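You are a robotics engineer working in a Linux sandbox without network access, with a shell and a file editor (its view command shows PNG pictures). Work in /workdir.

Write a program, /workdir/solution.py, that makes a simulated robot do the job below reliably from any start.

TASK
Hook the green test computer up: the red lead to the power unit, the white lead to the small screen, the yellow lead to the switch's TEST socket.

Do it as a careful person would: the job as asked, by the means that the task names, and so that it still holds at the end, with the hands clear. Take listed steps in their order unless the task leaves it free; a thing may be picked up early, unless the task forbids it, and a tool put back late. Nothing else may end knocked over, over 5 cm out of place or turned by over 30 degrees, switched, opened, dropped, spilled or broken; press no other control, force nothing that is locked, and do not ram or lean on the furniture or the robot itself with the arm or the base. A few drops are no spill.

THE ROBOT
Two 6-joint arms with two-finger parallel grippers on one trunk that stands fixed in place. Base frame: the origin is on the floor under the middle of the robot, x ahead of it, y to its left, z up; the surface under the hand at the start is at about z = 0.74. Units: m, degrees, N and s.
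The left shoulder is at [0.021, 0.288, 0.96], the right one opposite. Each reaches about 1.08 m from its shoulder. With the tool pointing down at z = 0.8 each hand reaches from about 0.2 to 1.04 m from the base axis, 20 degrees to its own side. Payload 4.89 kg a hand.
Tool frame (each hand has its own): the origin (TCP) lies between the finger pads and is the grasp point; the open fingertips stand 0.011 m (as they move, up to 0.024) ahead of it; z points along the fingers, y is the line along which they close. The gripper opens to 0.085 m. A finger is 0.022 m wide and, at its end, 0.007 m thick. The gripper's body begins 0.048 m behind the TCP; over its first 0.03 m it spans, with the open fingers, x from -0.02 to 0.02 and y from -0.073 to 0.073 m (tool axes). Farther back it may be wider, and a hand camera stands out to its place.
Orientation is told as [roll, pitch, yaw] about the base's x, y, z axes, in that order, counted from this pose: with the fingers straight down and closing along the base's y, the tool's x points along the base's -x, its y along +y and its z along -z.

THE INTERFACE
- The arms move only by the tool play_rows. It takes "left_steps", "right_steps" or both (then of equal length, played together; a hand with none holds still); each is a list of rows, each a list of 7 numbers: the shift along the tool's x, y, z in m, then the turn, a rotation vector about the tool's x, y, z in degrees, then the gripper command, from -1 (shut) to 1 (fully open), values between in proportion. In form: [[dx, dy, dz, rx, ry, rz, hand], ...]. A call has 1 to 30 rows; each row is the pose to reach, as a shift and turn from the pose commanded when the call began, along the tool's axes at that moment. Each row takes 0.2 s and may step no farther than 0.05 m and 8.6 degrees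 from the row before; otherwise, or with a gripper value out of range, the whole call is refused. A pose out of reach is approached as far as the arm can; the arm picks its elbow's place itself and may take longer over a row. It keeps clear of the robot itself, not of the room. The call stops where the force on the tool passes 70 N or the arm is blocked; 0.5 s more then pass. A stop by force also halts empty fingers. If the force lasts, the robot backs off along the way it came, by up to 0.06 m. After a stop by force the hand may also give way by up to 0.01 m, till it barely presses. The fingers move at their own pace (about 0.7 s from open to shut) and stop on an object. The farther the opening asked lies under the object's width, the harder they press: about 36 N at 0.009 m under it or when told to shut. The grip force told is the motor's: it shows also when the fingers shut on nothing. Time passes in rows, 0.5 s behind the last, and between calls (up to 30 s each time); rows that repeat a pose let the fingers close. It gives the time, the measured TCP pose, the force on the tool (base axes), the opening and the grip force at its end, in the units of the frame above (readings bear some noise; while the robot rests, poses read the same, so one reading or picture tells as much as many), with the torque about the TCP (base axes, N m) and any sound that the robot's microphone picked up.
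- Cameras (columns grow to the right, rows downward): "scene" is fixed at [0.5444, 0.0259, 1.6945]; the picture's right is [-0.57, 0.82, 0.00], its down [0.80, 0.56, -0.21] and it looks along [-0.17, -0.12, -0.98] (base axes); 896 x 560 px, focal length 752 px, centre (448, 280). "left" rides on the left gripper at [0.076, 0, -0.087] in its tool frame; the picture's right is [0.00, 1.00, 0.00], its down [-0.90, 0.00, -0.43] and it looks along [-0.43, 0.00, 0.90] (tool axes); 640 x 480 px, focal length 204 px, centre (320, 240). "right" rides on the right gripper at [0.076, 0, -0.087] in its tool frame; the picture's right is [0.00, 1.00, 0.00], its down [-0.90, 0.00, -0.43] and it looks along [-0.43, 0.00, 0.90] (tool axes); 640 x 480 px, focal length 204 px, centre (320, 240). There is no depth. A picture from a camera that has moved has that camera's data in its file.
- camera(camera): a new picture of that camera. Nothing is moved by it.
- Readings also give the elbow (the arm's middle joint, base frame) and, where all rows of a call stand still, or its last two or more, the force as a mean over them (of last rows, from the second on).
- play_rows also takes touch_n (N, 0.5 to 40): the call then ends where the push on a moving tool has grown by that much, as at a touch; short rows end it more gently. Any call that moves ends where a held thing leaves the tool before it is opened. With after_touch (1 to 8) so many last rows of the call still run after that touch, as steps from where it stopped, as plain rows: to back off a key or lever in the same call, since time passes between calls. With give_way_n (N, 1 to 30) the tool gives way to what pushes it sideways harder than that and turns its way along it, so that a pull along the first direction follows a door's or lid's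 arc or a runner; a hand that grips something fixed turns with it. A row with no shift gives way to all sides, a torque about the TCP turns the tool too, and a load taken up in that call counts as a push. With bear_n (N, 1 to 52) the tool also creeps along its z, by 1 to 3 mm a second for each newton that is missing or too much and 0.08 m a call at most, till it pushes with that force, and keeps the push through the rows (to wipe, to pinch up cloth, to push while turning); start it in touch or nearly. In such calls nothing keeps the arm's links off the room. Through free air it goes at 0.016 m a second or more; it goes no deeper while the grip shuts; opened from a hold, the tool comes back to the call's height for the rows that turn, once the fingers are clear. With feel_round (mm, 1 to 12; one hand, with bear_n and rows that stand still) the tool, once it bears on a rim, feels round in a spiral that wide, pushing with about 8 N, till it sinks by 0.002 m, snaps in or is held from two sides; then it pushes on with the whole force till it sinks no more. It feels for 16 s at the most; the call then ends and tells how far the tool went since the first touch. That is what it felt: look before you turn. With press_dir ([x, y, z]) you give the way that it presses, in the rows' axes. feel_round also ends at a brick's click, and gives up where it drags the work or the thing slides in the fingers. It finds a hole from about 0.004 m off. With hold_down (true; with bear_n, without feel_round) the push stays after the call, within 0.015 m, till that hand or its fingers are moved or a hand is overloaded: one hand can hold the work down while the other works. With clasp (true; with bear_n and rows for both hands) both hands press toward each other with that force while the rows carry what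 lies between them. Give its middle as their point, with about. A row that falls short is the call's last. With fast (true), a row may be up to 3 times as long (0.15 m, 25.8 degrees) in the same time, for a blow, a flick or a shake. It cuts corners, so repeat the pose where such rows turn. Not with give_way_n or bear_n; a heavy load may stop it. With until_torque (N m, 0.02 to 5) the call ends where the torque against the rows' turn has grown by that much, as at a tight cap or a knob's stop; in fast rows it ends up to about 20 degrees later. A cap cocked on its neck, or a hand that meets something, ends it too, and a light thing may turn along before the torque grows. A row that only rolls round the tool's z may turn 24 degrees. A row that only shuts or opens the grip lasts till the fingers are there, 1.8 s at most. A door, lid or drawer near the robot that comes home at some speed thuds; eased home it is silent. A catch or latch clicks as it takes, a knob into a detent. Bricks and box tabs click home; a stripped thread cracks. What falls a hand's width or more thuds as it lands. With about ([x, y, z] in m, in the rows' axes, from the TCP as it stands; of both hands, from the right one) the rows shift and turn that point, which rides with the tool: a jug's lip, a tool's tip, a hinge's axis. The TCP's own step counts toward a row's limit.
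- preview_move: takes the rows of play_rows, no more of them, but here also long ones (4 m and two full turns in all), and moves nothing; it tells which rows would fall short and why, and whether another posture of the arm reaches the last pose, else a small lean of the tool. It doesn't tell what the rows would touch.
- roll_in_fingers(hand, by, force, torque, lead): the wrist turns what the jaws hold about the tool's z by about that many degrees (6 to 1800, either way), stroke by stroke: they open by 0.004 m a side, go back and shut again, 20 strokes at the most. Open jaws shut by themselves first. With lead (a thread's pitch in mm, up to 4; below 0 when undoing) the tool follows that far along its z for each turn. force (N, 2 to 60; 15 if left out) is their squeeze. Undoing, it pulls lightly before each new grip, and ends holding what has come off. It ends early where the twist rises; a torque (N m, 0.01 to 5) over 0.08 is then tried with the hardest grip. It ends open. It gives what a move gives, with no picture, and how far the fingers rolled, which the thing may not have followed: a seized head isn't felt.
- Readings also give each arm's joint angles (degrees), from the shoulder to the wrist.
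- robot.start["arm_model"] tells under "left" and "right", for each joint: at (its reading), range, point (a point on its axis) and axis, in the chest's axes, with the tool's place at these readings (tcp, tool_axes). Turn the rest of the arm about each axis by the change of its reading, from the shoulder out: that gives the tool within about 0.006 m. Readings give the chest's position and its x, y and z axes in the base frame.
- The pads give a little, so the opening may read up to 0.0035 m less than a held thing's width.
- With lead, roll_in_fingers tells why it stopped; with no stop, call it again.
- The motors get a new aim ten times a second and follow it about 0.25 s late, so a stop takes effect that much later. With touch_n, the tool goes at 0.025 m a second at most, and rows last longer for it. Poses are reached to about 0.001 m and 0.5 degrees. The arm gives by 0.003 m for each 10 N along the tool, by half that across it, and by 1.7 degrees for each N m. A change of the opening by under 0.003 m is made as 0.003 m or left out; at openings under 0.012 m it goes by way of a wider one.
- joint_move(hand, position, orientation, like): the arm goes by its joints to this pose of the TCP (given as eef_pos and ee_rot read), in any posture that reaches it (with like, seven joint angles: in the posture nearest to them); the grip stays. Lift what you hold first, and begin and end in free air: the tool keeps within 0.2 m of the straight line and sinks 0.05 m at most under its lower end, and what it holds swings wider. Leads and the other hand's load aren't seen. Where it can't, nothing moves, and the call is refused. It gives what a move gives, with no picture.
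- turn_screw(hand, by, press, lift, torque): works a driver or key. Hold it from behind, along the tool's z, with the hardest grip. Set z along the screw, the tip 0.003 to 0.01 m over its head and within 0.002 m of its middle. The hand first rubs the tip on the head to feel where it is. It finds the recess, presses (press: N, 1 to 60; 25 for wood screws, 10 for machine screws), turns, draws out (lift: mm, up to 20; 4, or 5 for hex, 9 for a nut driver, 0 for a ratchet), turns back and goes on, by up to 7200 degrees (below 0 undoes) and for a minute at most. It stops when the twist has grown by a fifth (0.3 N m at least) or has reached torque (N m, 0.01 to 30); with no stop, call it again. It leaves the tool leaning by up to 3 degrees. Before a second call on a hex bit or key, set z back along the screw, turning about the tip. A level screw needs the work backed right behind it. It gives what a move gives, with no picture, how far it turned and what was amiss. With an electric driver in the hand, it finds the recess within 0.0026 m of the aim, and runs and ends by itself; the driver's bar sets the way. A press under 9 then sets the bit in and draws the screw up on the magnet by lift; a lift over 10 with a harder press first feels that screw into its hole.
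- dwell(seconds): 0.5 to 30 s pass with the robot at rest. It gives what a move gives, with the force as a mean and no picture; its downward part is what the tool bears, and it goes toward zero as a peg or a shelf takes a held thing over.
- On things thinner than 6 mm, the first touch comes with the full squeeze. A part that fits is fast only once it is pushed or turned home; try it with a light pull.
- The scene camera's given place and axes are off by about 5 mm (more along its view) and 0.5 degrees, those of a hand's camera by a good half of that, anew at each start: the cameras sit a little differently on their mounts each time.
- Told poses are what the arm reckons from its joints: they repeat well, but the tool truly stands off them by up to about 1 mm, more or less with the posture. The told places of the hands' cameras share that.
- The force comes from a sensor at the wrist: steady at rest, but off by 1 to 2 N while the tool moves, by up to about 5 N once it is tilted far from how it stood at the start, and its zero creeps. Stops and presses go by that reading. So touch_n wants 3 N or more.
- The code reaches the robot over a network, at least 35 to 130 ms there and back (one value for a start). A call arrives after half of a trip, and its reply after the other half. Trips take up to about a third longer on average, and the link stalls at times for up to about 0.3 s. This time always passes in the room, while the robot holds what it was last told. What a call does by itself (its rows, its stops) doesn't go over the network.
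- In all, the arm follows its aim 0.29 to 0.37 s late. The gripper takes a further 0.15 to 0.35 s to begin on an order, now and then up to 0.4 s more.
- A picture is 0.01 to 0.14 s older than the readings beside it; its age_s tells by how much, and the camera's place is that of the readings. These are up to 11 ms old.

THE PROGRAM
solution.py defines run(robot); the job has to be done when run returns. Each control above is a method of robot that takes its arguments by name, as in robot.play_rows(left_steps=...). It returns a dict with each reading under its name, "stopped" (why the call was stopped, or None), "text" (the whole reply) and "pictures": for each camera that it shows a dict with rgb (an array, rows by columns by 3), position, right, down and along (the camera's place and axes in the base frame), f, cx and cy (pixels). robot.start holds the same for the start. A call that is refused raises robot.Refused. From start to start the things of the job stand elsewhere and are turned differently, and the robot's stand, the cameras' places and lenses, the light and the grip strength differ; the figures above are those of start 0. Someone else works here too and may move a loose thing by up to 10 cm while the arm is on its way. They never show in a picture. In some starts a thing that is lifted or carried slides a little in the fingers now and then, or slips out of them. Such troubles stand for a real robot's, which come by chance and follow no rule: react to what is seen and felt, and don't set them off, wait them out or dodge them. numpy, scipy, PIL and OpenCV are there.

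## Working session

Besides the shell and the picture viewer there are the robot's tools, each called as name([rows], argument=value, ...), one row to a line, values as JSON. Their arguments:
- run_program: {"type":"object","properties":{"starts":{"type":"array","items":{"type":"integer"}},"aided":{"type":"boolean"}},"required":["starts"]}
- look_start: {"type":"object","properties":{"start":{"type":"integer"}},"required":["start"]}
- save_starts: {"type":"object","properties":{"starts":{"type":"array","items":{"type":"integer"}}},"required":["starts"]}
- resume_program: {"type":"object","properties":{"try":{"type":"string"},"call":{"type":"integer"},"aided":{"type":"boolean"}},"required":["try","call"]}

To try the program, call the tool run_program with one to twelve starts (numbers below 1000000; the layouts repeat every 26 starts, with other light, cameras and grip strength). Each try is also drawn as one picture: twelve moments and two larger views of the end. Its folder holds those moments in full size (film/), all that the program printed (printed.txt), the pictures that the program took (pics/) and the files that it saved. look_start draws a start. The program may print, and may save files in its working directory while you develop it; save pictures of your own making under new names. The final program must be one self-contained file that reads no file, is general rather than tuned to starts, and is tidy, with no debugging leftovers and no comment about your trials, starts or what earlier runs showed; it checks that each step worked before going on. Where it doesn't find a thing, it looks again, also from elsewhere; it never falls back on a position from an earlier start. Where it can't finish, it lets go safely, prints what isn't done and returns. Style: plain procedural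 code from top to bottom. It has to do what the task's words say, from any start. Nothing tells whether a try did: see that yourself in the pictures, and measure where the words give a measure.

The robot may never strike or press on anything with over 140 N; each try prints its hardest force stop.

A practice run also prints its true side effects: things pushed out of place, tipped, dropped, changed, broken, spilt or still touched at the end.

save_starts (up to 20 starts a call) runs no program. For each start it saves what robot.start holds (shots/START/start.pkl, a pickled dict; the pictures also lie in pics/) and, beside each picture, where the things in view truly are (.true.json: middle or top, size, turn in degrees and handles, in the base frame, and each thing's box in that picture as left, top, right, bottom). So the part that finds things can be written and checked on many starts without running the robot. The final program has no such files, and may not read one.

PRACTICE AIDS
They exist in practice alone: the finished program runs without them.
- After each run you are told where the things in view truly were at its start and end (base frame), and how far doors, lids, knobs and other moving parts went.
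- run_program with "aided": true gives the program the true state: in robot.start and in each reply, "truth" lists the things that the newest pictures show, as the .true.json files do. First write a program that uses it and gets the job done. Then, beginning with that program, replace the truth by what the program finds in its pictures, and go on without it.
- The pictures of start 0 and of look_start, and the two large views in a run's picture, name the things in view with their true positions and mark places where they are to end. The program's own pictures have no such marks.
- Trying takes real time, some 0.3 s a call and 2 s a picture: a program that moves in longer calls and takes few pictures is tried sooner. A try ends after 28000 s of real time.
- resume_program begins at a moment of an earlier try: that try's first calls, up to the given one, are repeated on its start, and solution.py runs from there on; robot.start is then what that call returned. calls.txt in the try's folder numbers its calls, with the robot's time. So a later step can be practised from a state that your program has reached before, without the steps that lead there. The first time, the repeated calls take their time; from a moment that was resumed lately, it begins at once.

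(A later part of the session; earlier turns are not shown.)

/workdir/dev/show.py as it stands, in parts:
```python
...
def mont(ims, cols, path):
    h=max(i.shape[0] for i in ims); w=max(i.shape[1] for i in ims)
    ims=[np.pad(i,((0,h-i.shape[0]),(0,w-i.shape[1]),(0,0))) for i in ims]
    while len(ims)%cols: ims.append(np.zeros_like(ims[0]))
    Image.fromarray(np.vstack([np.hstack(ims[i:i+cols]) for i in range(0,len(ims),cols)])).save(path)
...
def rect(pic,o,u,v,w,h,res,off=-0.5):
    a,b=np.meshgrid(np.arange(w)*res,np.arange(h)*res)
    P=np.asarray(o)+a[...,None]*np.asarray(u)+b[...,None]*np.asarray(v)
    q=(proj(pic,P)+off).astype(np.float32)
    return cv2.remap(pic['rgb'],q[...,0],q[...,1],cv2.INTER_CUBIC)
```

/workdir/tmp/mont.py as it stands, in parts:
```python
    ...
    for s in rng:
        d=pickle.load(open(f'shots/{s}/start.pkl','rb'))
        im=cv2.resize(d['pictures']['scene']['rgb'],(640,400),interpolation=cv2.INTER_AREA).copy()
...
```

View /workdir/tmp/a.png

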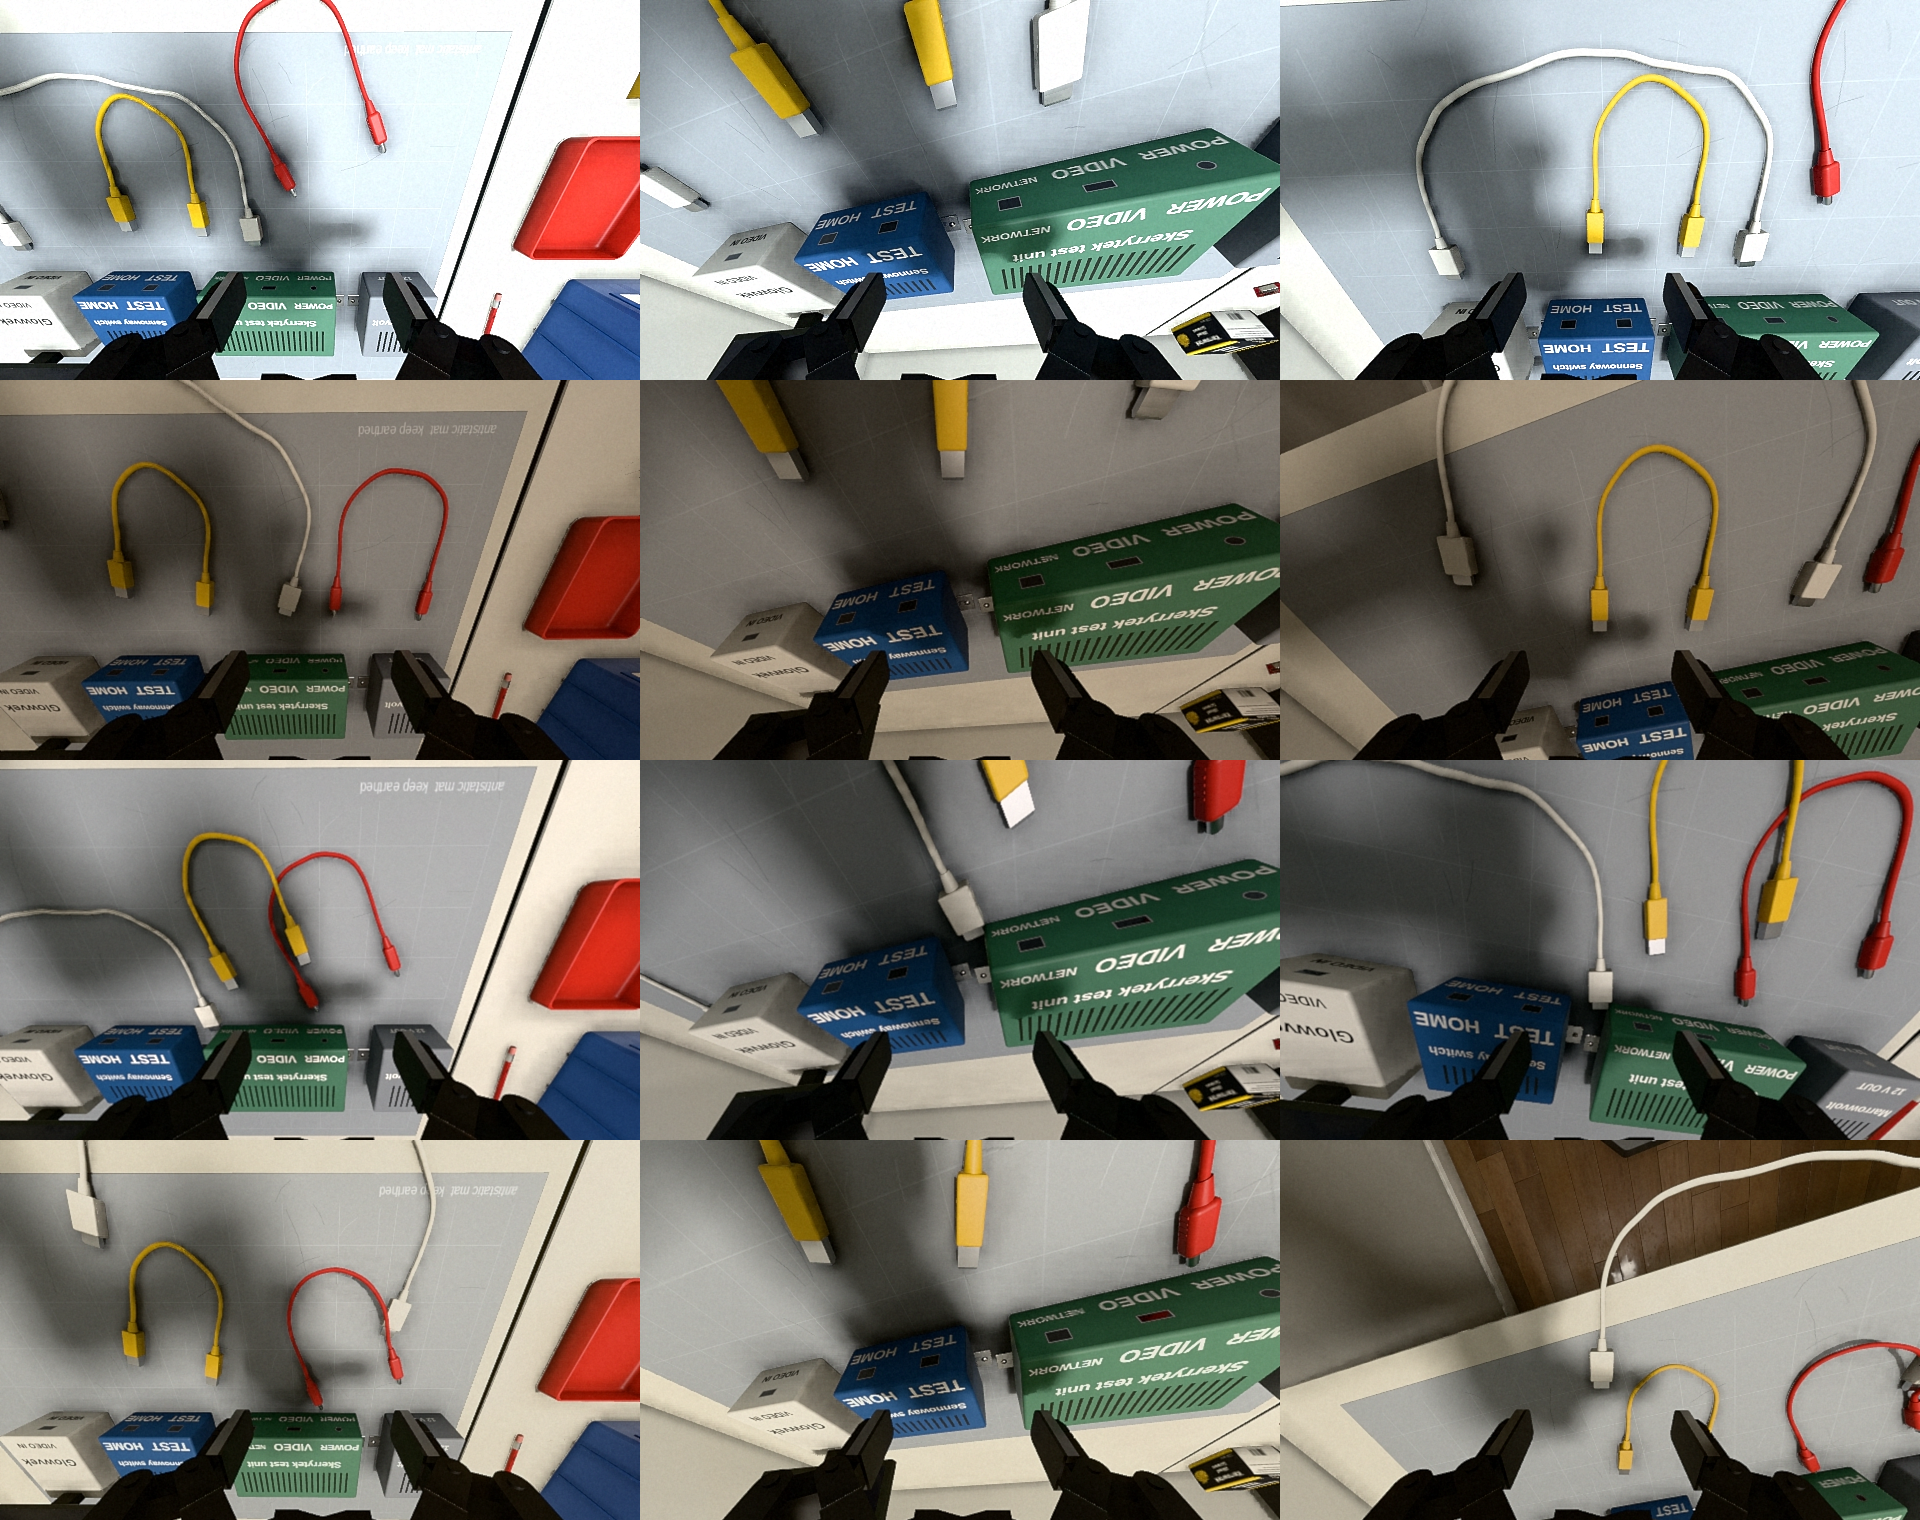

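```bash
cd /workdir; ls; ls dev runs; cat dev/base.py; cat dev/show.py; cat dev/ba.py
```

```text
dev
pics
runs
shots
solution.py
start0
tmp
dev:
ba.py
ba1.py
base.py
e1.py
e2.py
e3.py
e4.py
show.py
t.py

runs:
003_start24
004_start0
005_start0
006_start0
007_start10
007_start11
007_start12
007_start13
007_start15
007_start17
007_start18
007_start2
007_start21
007_start24
007_start3
007_start5
import pickle, time
import numpy as np
from scipy.spatial.transform import Rotation as Rot
R0 = np.diag([-1.0, 1.0, -1.0])
def rot(roll=0, pitch=0, yaw=0):
    return Rot.from_euler('xyz', [roll, pitch, yaw], degrees=True).as_matrix() @ R0
S = {}
LOG = []
def note(r):
    S.update({k: v for k, v in r.items() if k != 'pictures'})
    return r
def pose(h):
    return np.array(S[h + '_eef_pos'], float), rot(*S[h + '_ee_rot'])
GRIP = {'left': 1.0, 'right': 1.0}
def rows_to(h, p, R, step=0.04, turn=7.0, grip=None, hold=1):
    p0, Ra = pose(h)
    d = Ra.T @ (np.array(p) - p0)
    rv = Rot.from_matrix(Ra.T @ R).as_rotvec(degrees=True)
    n = int(max(1, np.ceil(np.linalg.norm(d) / step), np.ceil(np.linalg.norm(rv) / turn)))
    if grip is not None: GRIP[h] = grip
    rows = [[*(d * k / n), *(rv * k / n), GRIP[h]] for k in range(1, n + 1)]
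    rows += [rows[-1]] * hold
    return [[float(v) for v in r] for r in rows]
def move(robot, h, p, R, step=0.04, turn=7.0, grip=None, hold=1, **kw):
    return note(robot.play_rows(**{h + '_steps': rows_to(h, p, R, step, turn, grip, hold)}, **kw))
def snap(robot, cam, tag=''):
    r = robot.camera(camera=cam)
    note(r)
    LOG.append(dict(tag=tag, cam=cam, pic=r['pictures'][cam], S=dict(S), truth=r.get('truth')))
    return r['pictures'][cam]
def dump():
    pickle.dump(LOG, open('log.pkl', 'wb'))
import sys, pickle, numpy as np, cv2
from PIL import Image
def mont(ims, cols, path):
    h=max(i.shape[0] for i in ims); w=max(i.shape[1] for i in ims)
    ims=[np.pad(i,((0,h-i.shape[0]),(0,w-i.shape[1]),(0,0))) for i in ims]
    while len(ims)%cols: ims.append(np.zeros_like(ims[0]))
    Image.fromarray(np.vstack([np.hstack(ims[i:i+cols]) for i in range(0,len(ims),cols)])).save(path)
def up(im,k): return cv2.resize(np.ascontiguousarray(im),None,fx=k,fy=k,interpolation=cv2.INTER_CUBIC)
def proj(pic,P):
    d=np.asarray(P)-pic['position']
    z=d@pic['along']
    return np.stack([pic['cx']+pic['f']*(d@pic['right'])/z, pic['cy']+pic['f']*(d@pic['down'])/z],-1)
def rect(pic,o,u,v,w,h,res,off=-0.5):
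    a,b=np.meshgrid(np.arange(w)*res,np.arange(h)*res)
    P=np.asarray(o)+a[...,None]*np.asarray(u)+b[...,None]*np.asarray(v)
    q=(proj(pic,P)+off).astype(np.float32)
    return cv2.remap(pic['rgb'],q[...,0],q[...,1],cv2.INTER_CUBIC)
import sys; sys.path.insert(0,'dev')
from show import *
from scipy.spatial.transform import Rotation as Rot
from scipy.optimize import least_squares
def corrected(pic,c):
    A=np.stack([pic['right'],pic['down'],pic['along']],1)
    q=dict(pic); q['position']=pic['position']+A@c[:3]
    B=A@Rot.from_rotvec(c[3:6]).as_matrix()
    q['right'],q['down'],q['along']=B.T
    return q
```

```bash
cd /workdir; cat dev/e4.py; cat dev/e3.py | head -150
```

```text
import cv2
def gc(w): return w / 0.085 * 2 - 1
def coarse(pics):
    best = None
    for pic in pics.values():
        hsv = cv2.cvtColor(pic['rgb'], cv2.COLOR_RGB2HSV)
        m = ((hsv[..., 0] > 45) & (hsv[..., 0] < 88) & (hsv[..., 1] > 50) & (hsv[..., 2] > 40)).astype(np.uint8)
        m = cv2.morphologyEx(m, cv2.MORPH_CLOSE, np.ones((5, 5)))
        n, lab, st, ce = cv2.connectedComponentsWithStats(m)
        if n < 2: continue
        k = 1 + np.argmax(st[1:, 4])
        r = pic['along'] + pic['right'] * (ce[k][0] - pic['cx']) / pic['f'] + pic['down'] * (ce[k][1] - pic['cy']) / pic['f']
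        P = pic['position'] + r * (0.772 - pic['position'][2]) / r[2]
        if best is None or st[k, 4] > best[0]: best = (st[k, 4], P)
    return best[1]
def go(robot, h, p, R, **k):
    r = move(robot, h, p, R, **k)
    if r['stopped']: print('STOP', r['stopped'])
    e = np.linalg.norm(pose(h)[0] - p)
    if e > 0.002: print('short', h, p, pose(h)[0])
def run(robot):
    note(robot.start)
    P = coarse(robot.start['pictures'])
    xf, yc = P[0] - 0.048, P[1]
    print(xf, yc)
    go(robot, 'left', [0.5, 0.36, 1.08], rot())
    h = 'right'
    for y in [-0.2, 0.05]:
        go(robot, h, [xf - 0.075, yc + y, 0.875], rot()); snap(robot, h, 'over')
    for y, yaw in [(0.02, 20), (-0.09, -15), (-0.19, 10), (-0.28, -20)]:
        a = np.radians(yaw)
        go(robot, h, [xf - 0.09 + 0.105 * np.cos(a), yc + y + 0.03 * np.sin(a), 0.83], rot(0, -25, yaw)); snap(robot, h, 'tilt')
    for y in [-0.288, -0.138, -0.026, 0.052]:
        go(robot, h, [xf - 0.012, yc + y, 0.81], rot()); snap(robot, h, 'vert')
    go(robot, h, [xf - 0.13, yc - 0.1, 0.84], rot(), grip=-1, hold=3); snap(robot, h, 'shut')
    T = [t for t in LOG[0]['truth'] + LOG[1]['truth'] if 'plug' in t['name']] if isinstance(LOG[0]['truth'], list) else [t for l in LOG[:2] for t in l['truth']['things'] if 'plug' in t['name']]
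    T = {tuple(t['centre']): t for t in T}
    for t in sorted(T.values(), key=lambda t: t['centre'][1]):
        if t['centre'][1] > 0.03: continue
        yaw = t['yaw'] + 90
        a = np.array([np.cos(np.radians(yaw)), np.sin(np.radians(yaw)), 0])
        p = np.array(t['centre']) + 0.005 * a; p[2] = 0.825; p[0] = min(p[0], xf)
        go(robot, h, p, rot(0, 0, yaw), grip=1, hold=2); snap(robot, h, 'plug')
    go(robot, h, [xf - 0.2, -0.3, 0.9], rot())
    go(robot, h, [0.5, -0.4, 1.05], rot())
    h = 'left'
    go(robot, h, [xf - 0.075, yc + 0.12, 0.875], rot()); snap(robot, h, 'over')
    for y, yaw in [(0.17, -25), (0.1, 10)]:
        a = np.radians(yaw)
        go(robot, h, [xf - 0.09 + 0.105 * np.cos(a), yc + y + 0.03 * np.sin(a), 0.83], rot(0, -25, yaw)); snap(robot, h, 'tilt')
    go(robot, h, [xf - 0.012, yc + 0.152, 0.81], rot()); snap(robot, h, 'vert')
    go(robot, h, [xf - 0.13, yc + 0.12, 0.84], rot(), grip=-1, hold=3); snap(robot, h, 'shut')
    dump()
def st(tag, h='right'):
    print(tag, S['time'], S[h+'_eef_pos'], S[h+'_ee_rot'], 'F', S[h+'_ft_force'], 'T', S[h+'_torque'], 'gap', S[h+'_finger_gap'], (S['stopped'] or '')[:30], [l for l in S['text'].split('\n') if not l.startswith(('left', 'right', 'chest', 'time', 'stop'))])
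def gc(w): return w / 0.085 * 2 - 1
def settle(robot, h, t, R):
    for k in range(3):
        move(robot, h, t, R, step=0.01)
        if np.linalg.norm(pose(h)[0] - t) < 0.0003: break
def run(robot):
    note(robot.start)
    h = 'right'
    move(robot, 'left', [0.45, 0.35, 1.1], rot())
    for name, c, yaw, tip, w, hz, sy in [('yellow', (0.534, -0.159), 1, 0.013, 0.014, 0.0065, -0.138), ('white', (0.535, -0.261), 1, 0.009, 0.02, 0.006, -0.288), ('red', (0.519, 0.073), 15, 0.010, 0.012, 0.006, 0.152)]:
        a = np.array([np.cos(np.radians(yaw)), np.sin(np.radians(yaw)), 0])
        g = np.array([*c, 0.765]) - a * (tip / 2 + 0.001)
        move(robot, h, g + [0, 0, 0.09], rot(0, 0, yaw), grip=gc(w + 0.016), hold=3)
        move(robot, h, g, rot(0, 0, yaw), step=0.015)
        move(robot, h, g, rot(0, 0, yaw), grip=-1, hold=4); st('shut'); snap(robot, h, 'shut')
        zg = S[h + '_eef_pos'][2]
        move(robot, h, g + [-0.005, 0, 0.03], rot(0, 0, yaw), step=0.01)
        t = np.array([0.5495 - tip - 0.004, -0.0617 + sy, 0.7758 + zg - 0.74 - hz])
        print(name, t, 'face at', 0.5495 - tip)
        for dy, dz in [(0, 0), (1, 0), (-1, 0), (0, 1), (0, -1), (1.7, 0), (-1.7, 0), (0, 1.7), (0, -1.7), (2.4, 0), (0, 2.4), (0, -2.4)]:
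            q = t + [0, dy / 1000, dz / 1000]
            settle(robot, h, q, rot())
            p0 = pose(h)[0]
            if dy == dz == 0: snap(robot, h, 'pre')
            note(robot.play_rows(right_steps=[[-0.001 * min(k, 10), 0, 0, 0, 0, 0, -1] for k in range(2, 13)]))
            st('  %s depth %.1f' % (np.round((p0 - t)[1:] * 1000, 1), (pose(h)[0][0] - 0.5495 + tip) * 1000))
            note(robot.play_rows(right_steps=[[0.002 * min(k, 5), 0, 0, 0, 0, 0, -1] for k in range(1, 7)]))
        settle(robot, h, t + [0, 0.002, 0.0025], rot()); snap(robot, h, 'pre')
        move(robot, h, t + [0.006, 0.002, 0.0025], rot(), step=0.001, touch_n=3); st('touch')
        note(robot.play_rows(right_steps=[[0, 0, 0, 0, 0, 0, -1]] * 5, bear_n=25, feel_round=5, press_dir=[-1, 0, 0])); st('felt'); print(S['stopped'])
        snap(robot, h, 'in')
        note(robot.play_rows(right_steps=[[0, 0, 0, 0, 0, 0, -1]] * 3)); st('rest')
        for k in range(8):
            note(robot.play_rows(right_steps=[[0.001, 0, 0, 0, 0, 0, -1]] * 3)); st('  pull')
            if S[h + '_ft_force'][0] > 12: break
        note(robot.play_rows(right_steps=[[0, 0, 0, 0, 0, 0, -1]] * 10, bear_n=25, press_dir=[-1, 0, 0])); st('bear')
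        note(robot.play_rows(right_steps=[[0, 0, 0, 0, 0, 0, gc(w + 0.012)]] * 4)); GRIP[h] = gc(w + 0.012); st('open')
        p, R = pose(h)
        move(robot, h, p + [0, 0, 0.07], R, step=0.01); snap(robot, h, 'up')
    dump()
```

View /workdir/start0/pics/000_scene.png

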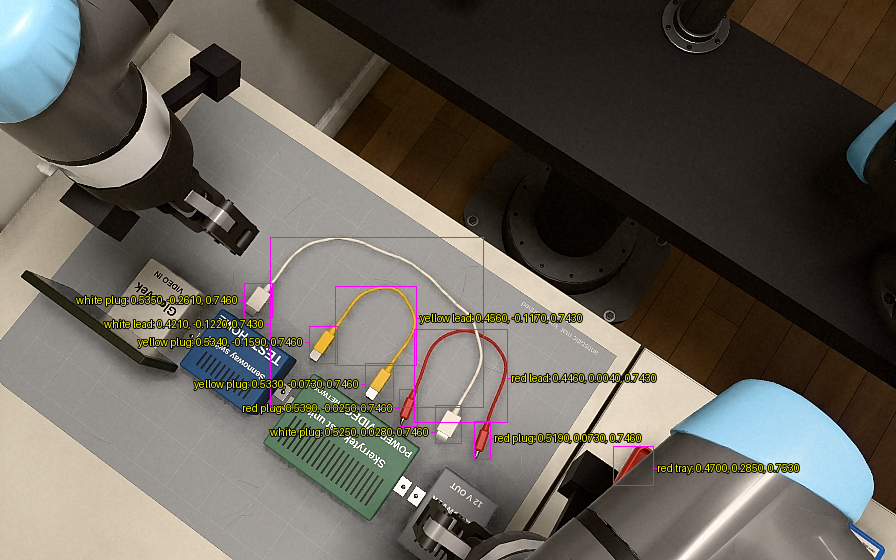

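```bash
cd /workdir; cat > dev/t.py <<'E'
import sys; sys.path.insert(0,'dev')
from show import *
L=pickle.load(open('runs/007_start3/log.pkl','rb'))
for i,l in enumerate(L): print(i,l['tag'],l['cam'],l['S'][l['cam']+'_eef_pos'],l['S'][l['cam']+'_ee_rot'])
mont([L[i]['pic']['rgb'] for i in (0,1,2,3,7,10)],2,'tmp/a.png')
print(L[0]['truth'])
E
python3 dev/t.py
```

```text
0 over right [0.6952, -0.2689, 0.8746] [0.0, 0.0, 0.0]
1 over right [0.6954, -0.0196, 0.8754] [-0.1, 0.0, 0.0]
2 tilt right [0.779, -0.0385, 0.8302] [0.1, -25.1, 19.8]
3 tilt right [0.7817, -0.167, 0.8302] [0.0, -25.1, -14.9]
4 tilt right [0.7842, -0.2544, 0.8296] [0.1, -25.0, 10.2]
5 tilt right [0.7781, -0.3586, 0.8297] [0.0, -24.8, -20.2]
6 vert right [0.7588, -0.3578, 0.8109] [-0.1, 0.1, 0.0]
7 vert right [0.7578, -0.207, 0.8092] [-0.1, 0.1, 0.0]
8 vert right [0.758, -0.0949, 0.8099] [0.1, -0.3, 0.0]
9 vert right [0.7586, -0.0174, 0.8104] [0.0, 0.2, 0.0]
10 shut right [0.6401, -0.1693, 0.8401] [-0.2, -0.2, 0.0]
11 plug right [0.5778, -0.236, 0.8246] [0.2, 0.1, -21.0]
12 plug right [0.7267, -0.1677, 0.8247] [0.1, 0.3, 21.9]
13 plug right [0.6946, -0.0881, 0.8244] [-0.3, -0.3, 21.9]
14 plug right [0.7503, -0.0363, 0.8256] [0.2, 0.0, 5.2]
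15 over left [0.6952, 0.0505, 0.8748] [-0.1, 0.0, 0.0]
16 tilt left [0.7758, 0.0888, 0.8308] [-0.1, -24.8, -24.8]
17 tilt left [0.7834, 0.0357, 0.8298] [0.0, -25.4, 10.1]
18 vert left [0.7579, 0.083, 0.8102] [-0.1, 0.2, -0.3]
19 shut left [0.6407, 0.0508, 0.8396] [0.0, 0.1, 0.2]
[{'name': 'red lead', 'centre': [0.657, 0.005, 0.743], 'corners': [[0.72, -0.04, 0.746], [0.711, 0.06, 0.746], [0.628, 0.042, 0.742], [0.637, -0.034, 0.742]], 'top_z': 0.746}, {'name': 'red plug', 'centre': [0.738, 0.063, 0.746], 'size': [0.012, 0.012, 0.038], 'yaw': -85.0, 'tilt': 90, 'foot_top_z': [0.74, 0.752]}, {'name': 'red plug', 'centre': [0.746, -0.037, 0.746], 'size': [0.012, 0.012, 0.038], 'yaw': -85.0, 'tilt': 90, 'foot_top_z': [0.74, 0.752]}, {'name': 'white lead', 'centre': [0.524, -0.061, 0.741], 'corners': [[0.651, 0.045, 0.747], [0.573, 0.059, 0.742], [0.479, -0.179, 0.74], [0.549, -0.225, 0.746]], 'top_z': 0.747}, {'name': 'white plug', 'centre': [0.676, 0.036, 0.746], 'size': [0.02, 0.012, 0.037], 'yaw': -111.0, 'tilt': 89, 'foot_top_z': [0.74, 0.753]}, {'name': 'white plug', 'centre': [0.573, -0.234, 0.746], 'size': [0.02, 0.012, 0.037], 'yaw': -111.0, 'tilt': 90, 'foot_top_z': [0.74, 0.752]}, {'name': 'yellow lead', 'centre': [0.634, -0.158, 0.743], 'corners': [[0.695, -0.18, 0.746], [0.663, -0.1, 0.746], [0.604, -0.136, 0.742], [0.618, -0.192, 0.742]], 'top_z': 0.746}, {'name': 'yellow plug', 'centre': [0.69, -0.09, 0.746], 'size': [0.014, 0.013, 0.041], 'yaw': -68.0, 'tilt': 90, 'foot_top_z': [0.74, 0.753]}, {'name': 'yellow plug', 'centre': [0.722, -0.17, 0.746], 'size': [0.014, 0.013, 0.041], 'yaw': -68.0, 'tilt': 90, 'foot_top_z': [0.74, 0.753]}, {'name': 'yellow clamp bar', 'centre': [0.56, 0.35, 0.745], 'size': [0.148, 0.028, 0.01], 'yaw': -88.0, 'tilt': 0, 'foot_top_z':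 [0.74, 0.75]}, {'name': 'blue battery', 'centre': [0.562, 0.505, 0.749], 'size': [0.037, 0.068, 0.019], 'yaw': -2.0, 'tilt': 0, 'foot_top_z': [0.74, 0.759]}, {'name': 'battery unit case', 'centre': [0.665, 0.46, 0.765], 'size': [0.152, 0.1, 0.05], 'yaw': -90.0, 'tilt': 0, 'foot_top_z': [0.74, 0.79]}, {'name': 'red tray', 'centre': [0.67, 0.285, 0.753], 'size': [0.105, 0.125, 0.026], 'yaw': -90.0, 'tilt': 0, 'foot_top_z': [0.74, 0.766]}]
```

View /workdir/tmp/a.png

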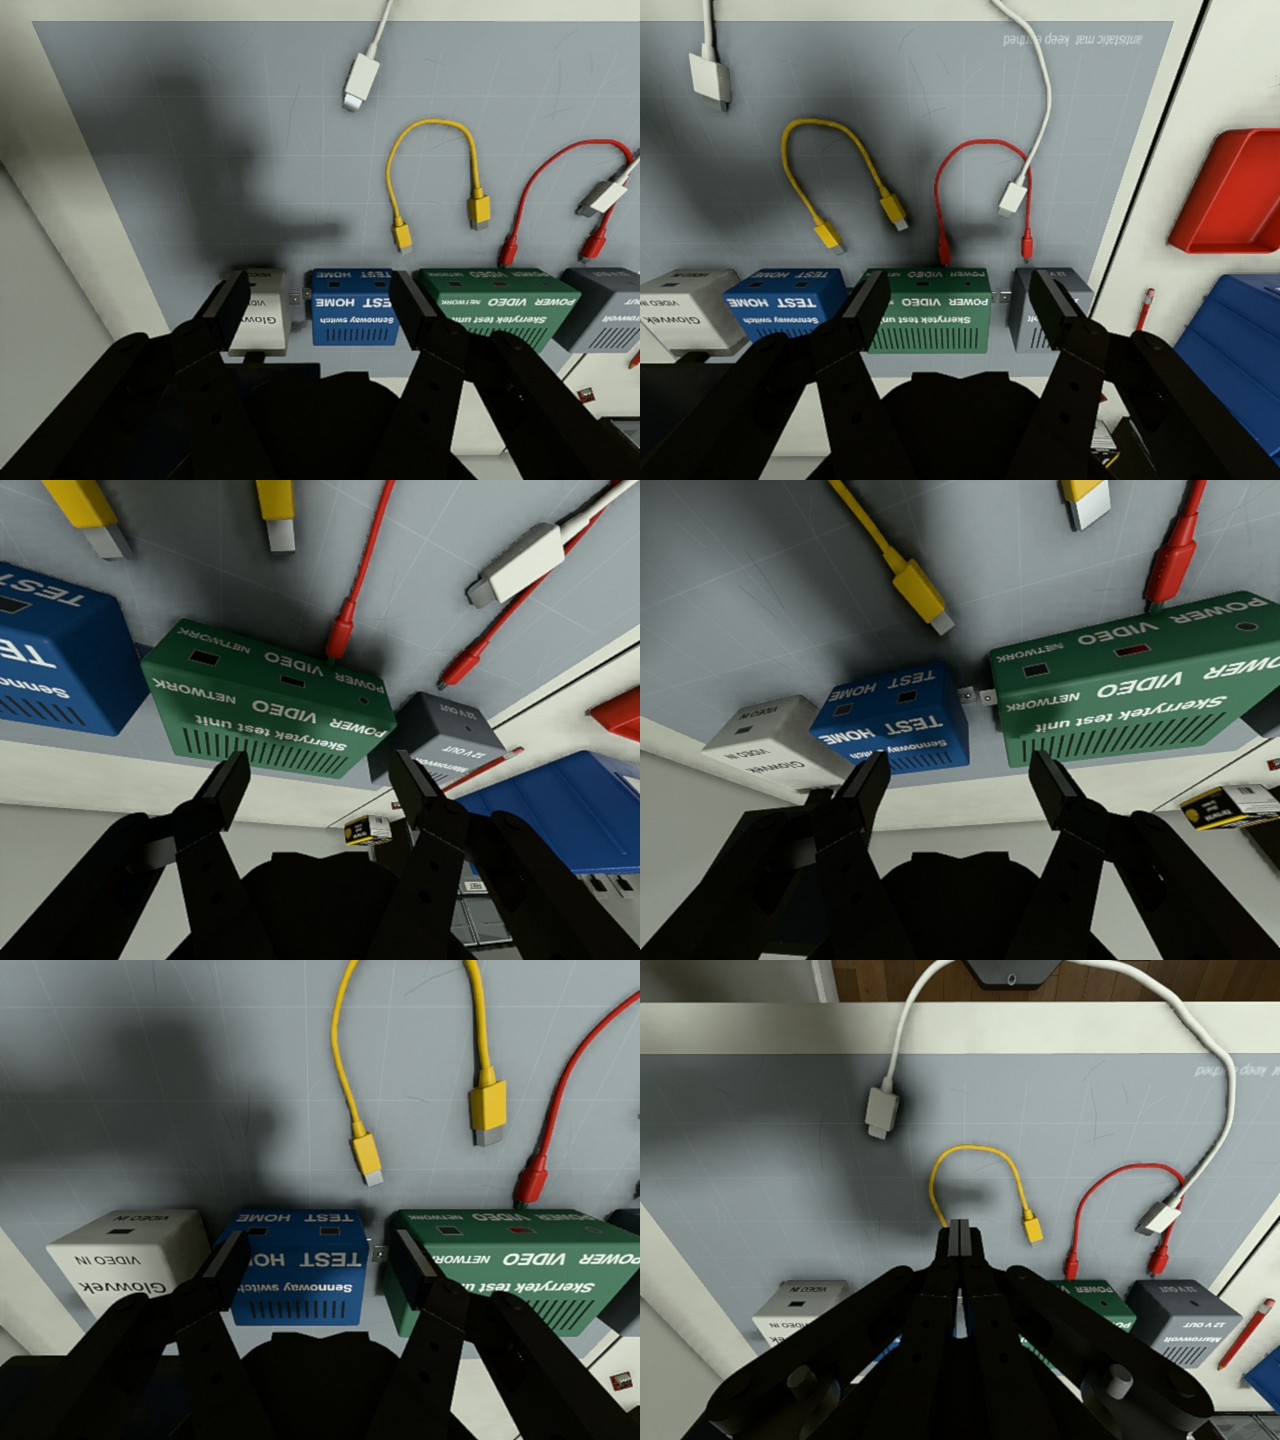

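```bash
cd /workdir; cat > dev/t.py <<'E'
import sys,json,glob; sys.path.insert(0,'dev')
from show import *
ims=[]
B={}
for s in range(26):
    st=pickle.load(open(f'shots/{s}/start.pkl','rb'))
    T=[]
    for f in glob.glob(f'shots/{s}/pics/*.true.json'):
        j=json.load(open(f)); T+= j if isinstance(j,list) else j['things']
    tr=[t for t in T if t['name']=='red tray']
    if tr: xf,yv=tr[0]['centre'][0]+.095,tr[0]['centre'][1]-.347
    else: xf,yv=None,None
    B[s]=(xf,yv)
    best=None
    if xf is None: print(s,'no tray'); continue
    pic=st['pictures']['scene']
    im=rect(pic,[xf+.07,yv+.26,.745],[0,-1,0],[-1,0,0],470,270,.0014)
    im=im.copy()
    for y in (.152,.052,0,-.052,-.138,-.288):
        cv2.circle(im,(int((.26-y)/.0014),int(.07/.0014)),2,(255,0,255),-1)
    cv2.putText(im,'%d xf %.3f y %.3f'%(s,xf,yv),(5,262),0,.5,(0,255,0),1)
    ims.append(im)
print(B)
mont(ims[:15],3,'tmp/a.png'); mont(ims[15:],3,'tmp/b.png')
E
python3 dev/t.py
```

```text
{0: (0.565, -0.062), 1: (0.815, -0.062), 2: (0.815, -0.11199999999999999), 3: (0.765, -0.062), 4: (0.565, -0.062), 5: (0.865, -0.062), 6: (0.765, -0.062), 7: (0.865, -0.11199999999999999), 8: (0.865, -0.062), 9: (0.815, -0.11199999999999999), 10: (0.815, -0.062), 11: (0.865, -0.062), 12: (0.865, -0.062), 13: (0.865, -0.062), 14: (0.815, -0.16199999999999998), 15: (0.865, -0.11199999999999999), 16: (0.865, -0.062), 17: (0.865, -0.062), 18: (0.765, -0.16199999999999998), 19: (0.865, -0.11199999999999999), 20: (0.865, -0.062), 21: (0.865, -0.062), 22: (0.815, -0.062), 23: (0.765, -0.062), 24: (0.6649999999999999, -0.062), 25: (0.865, -0.062)}
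```

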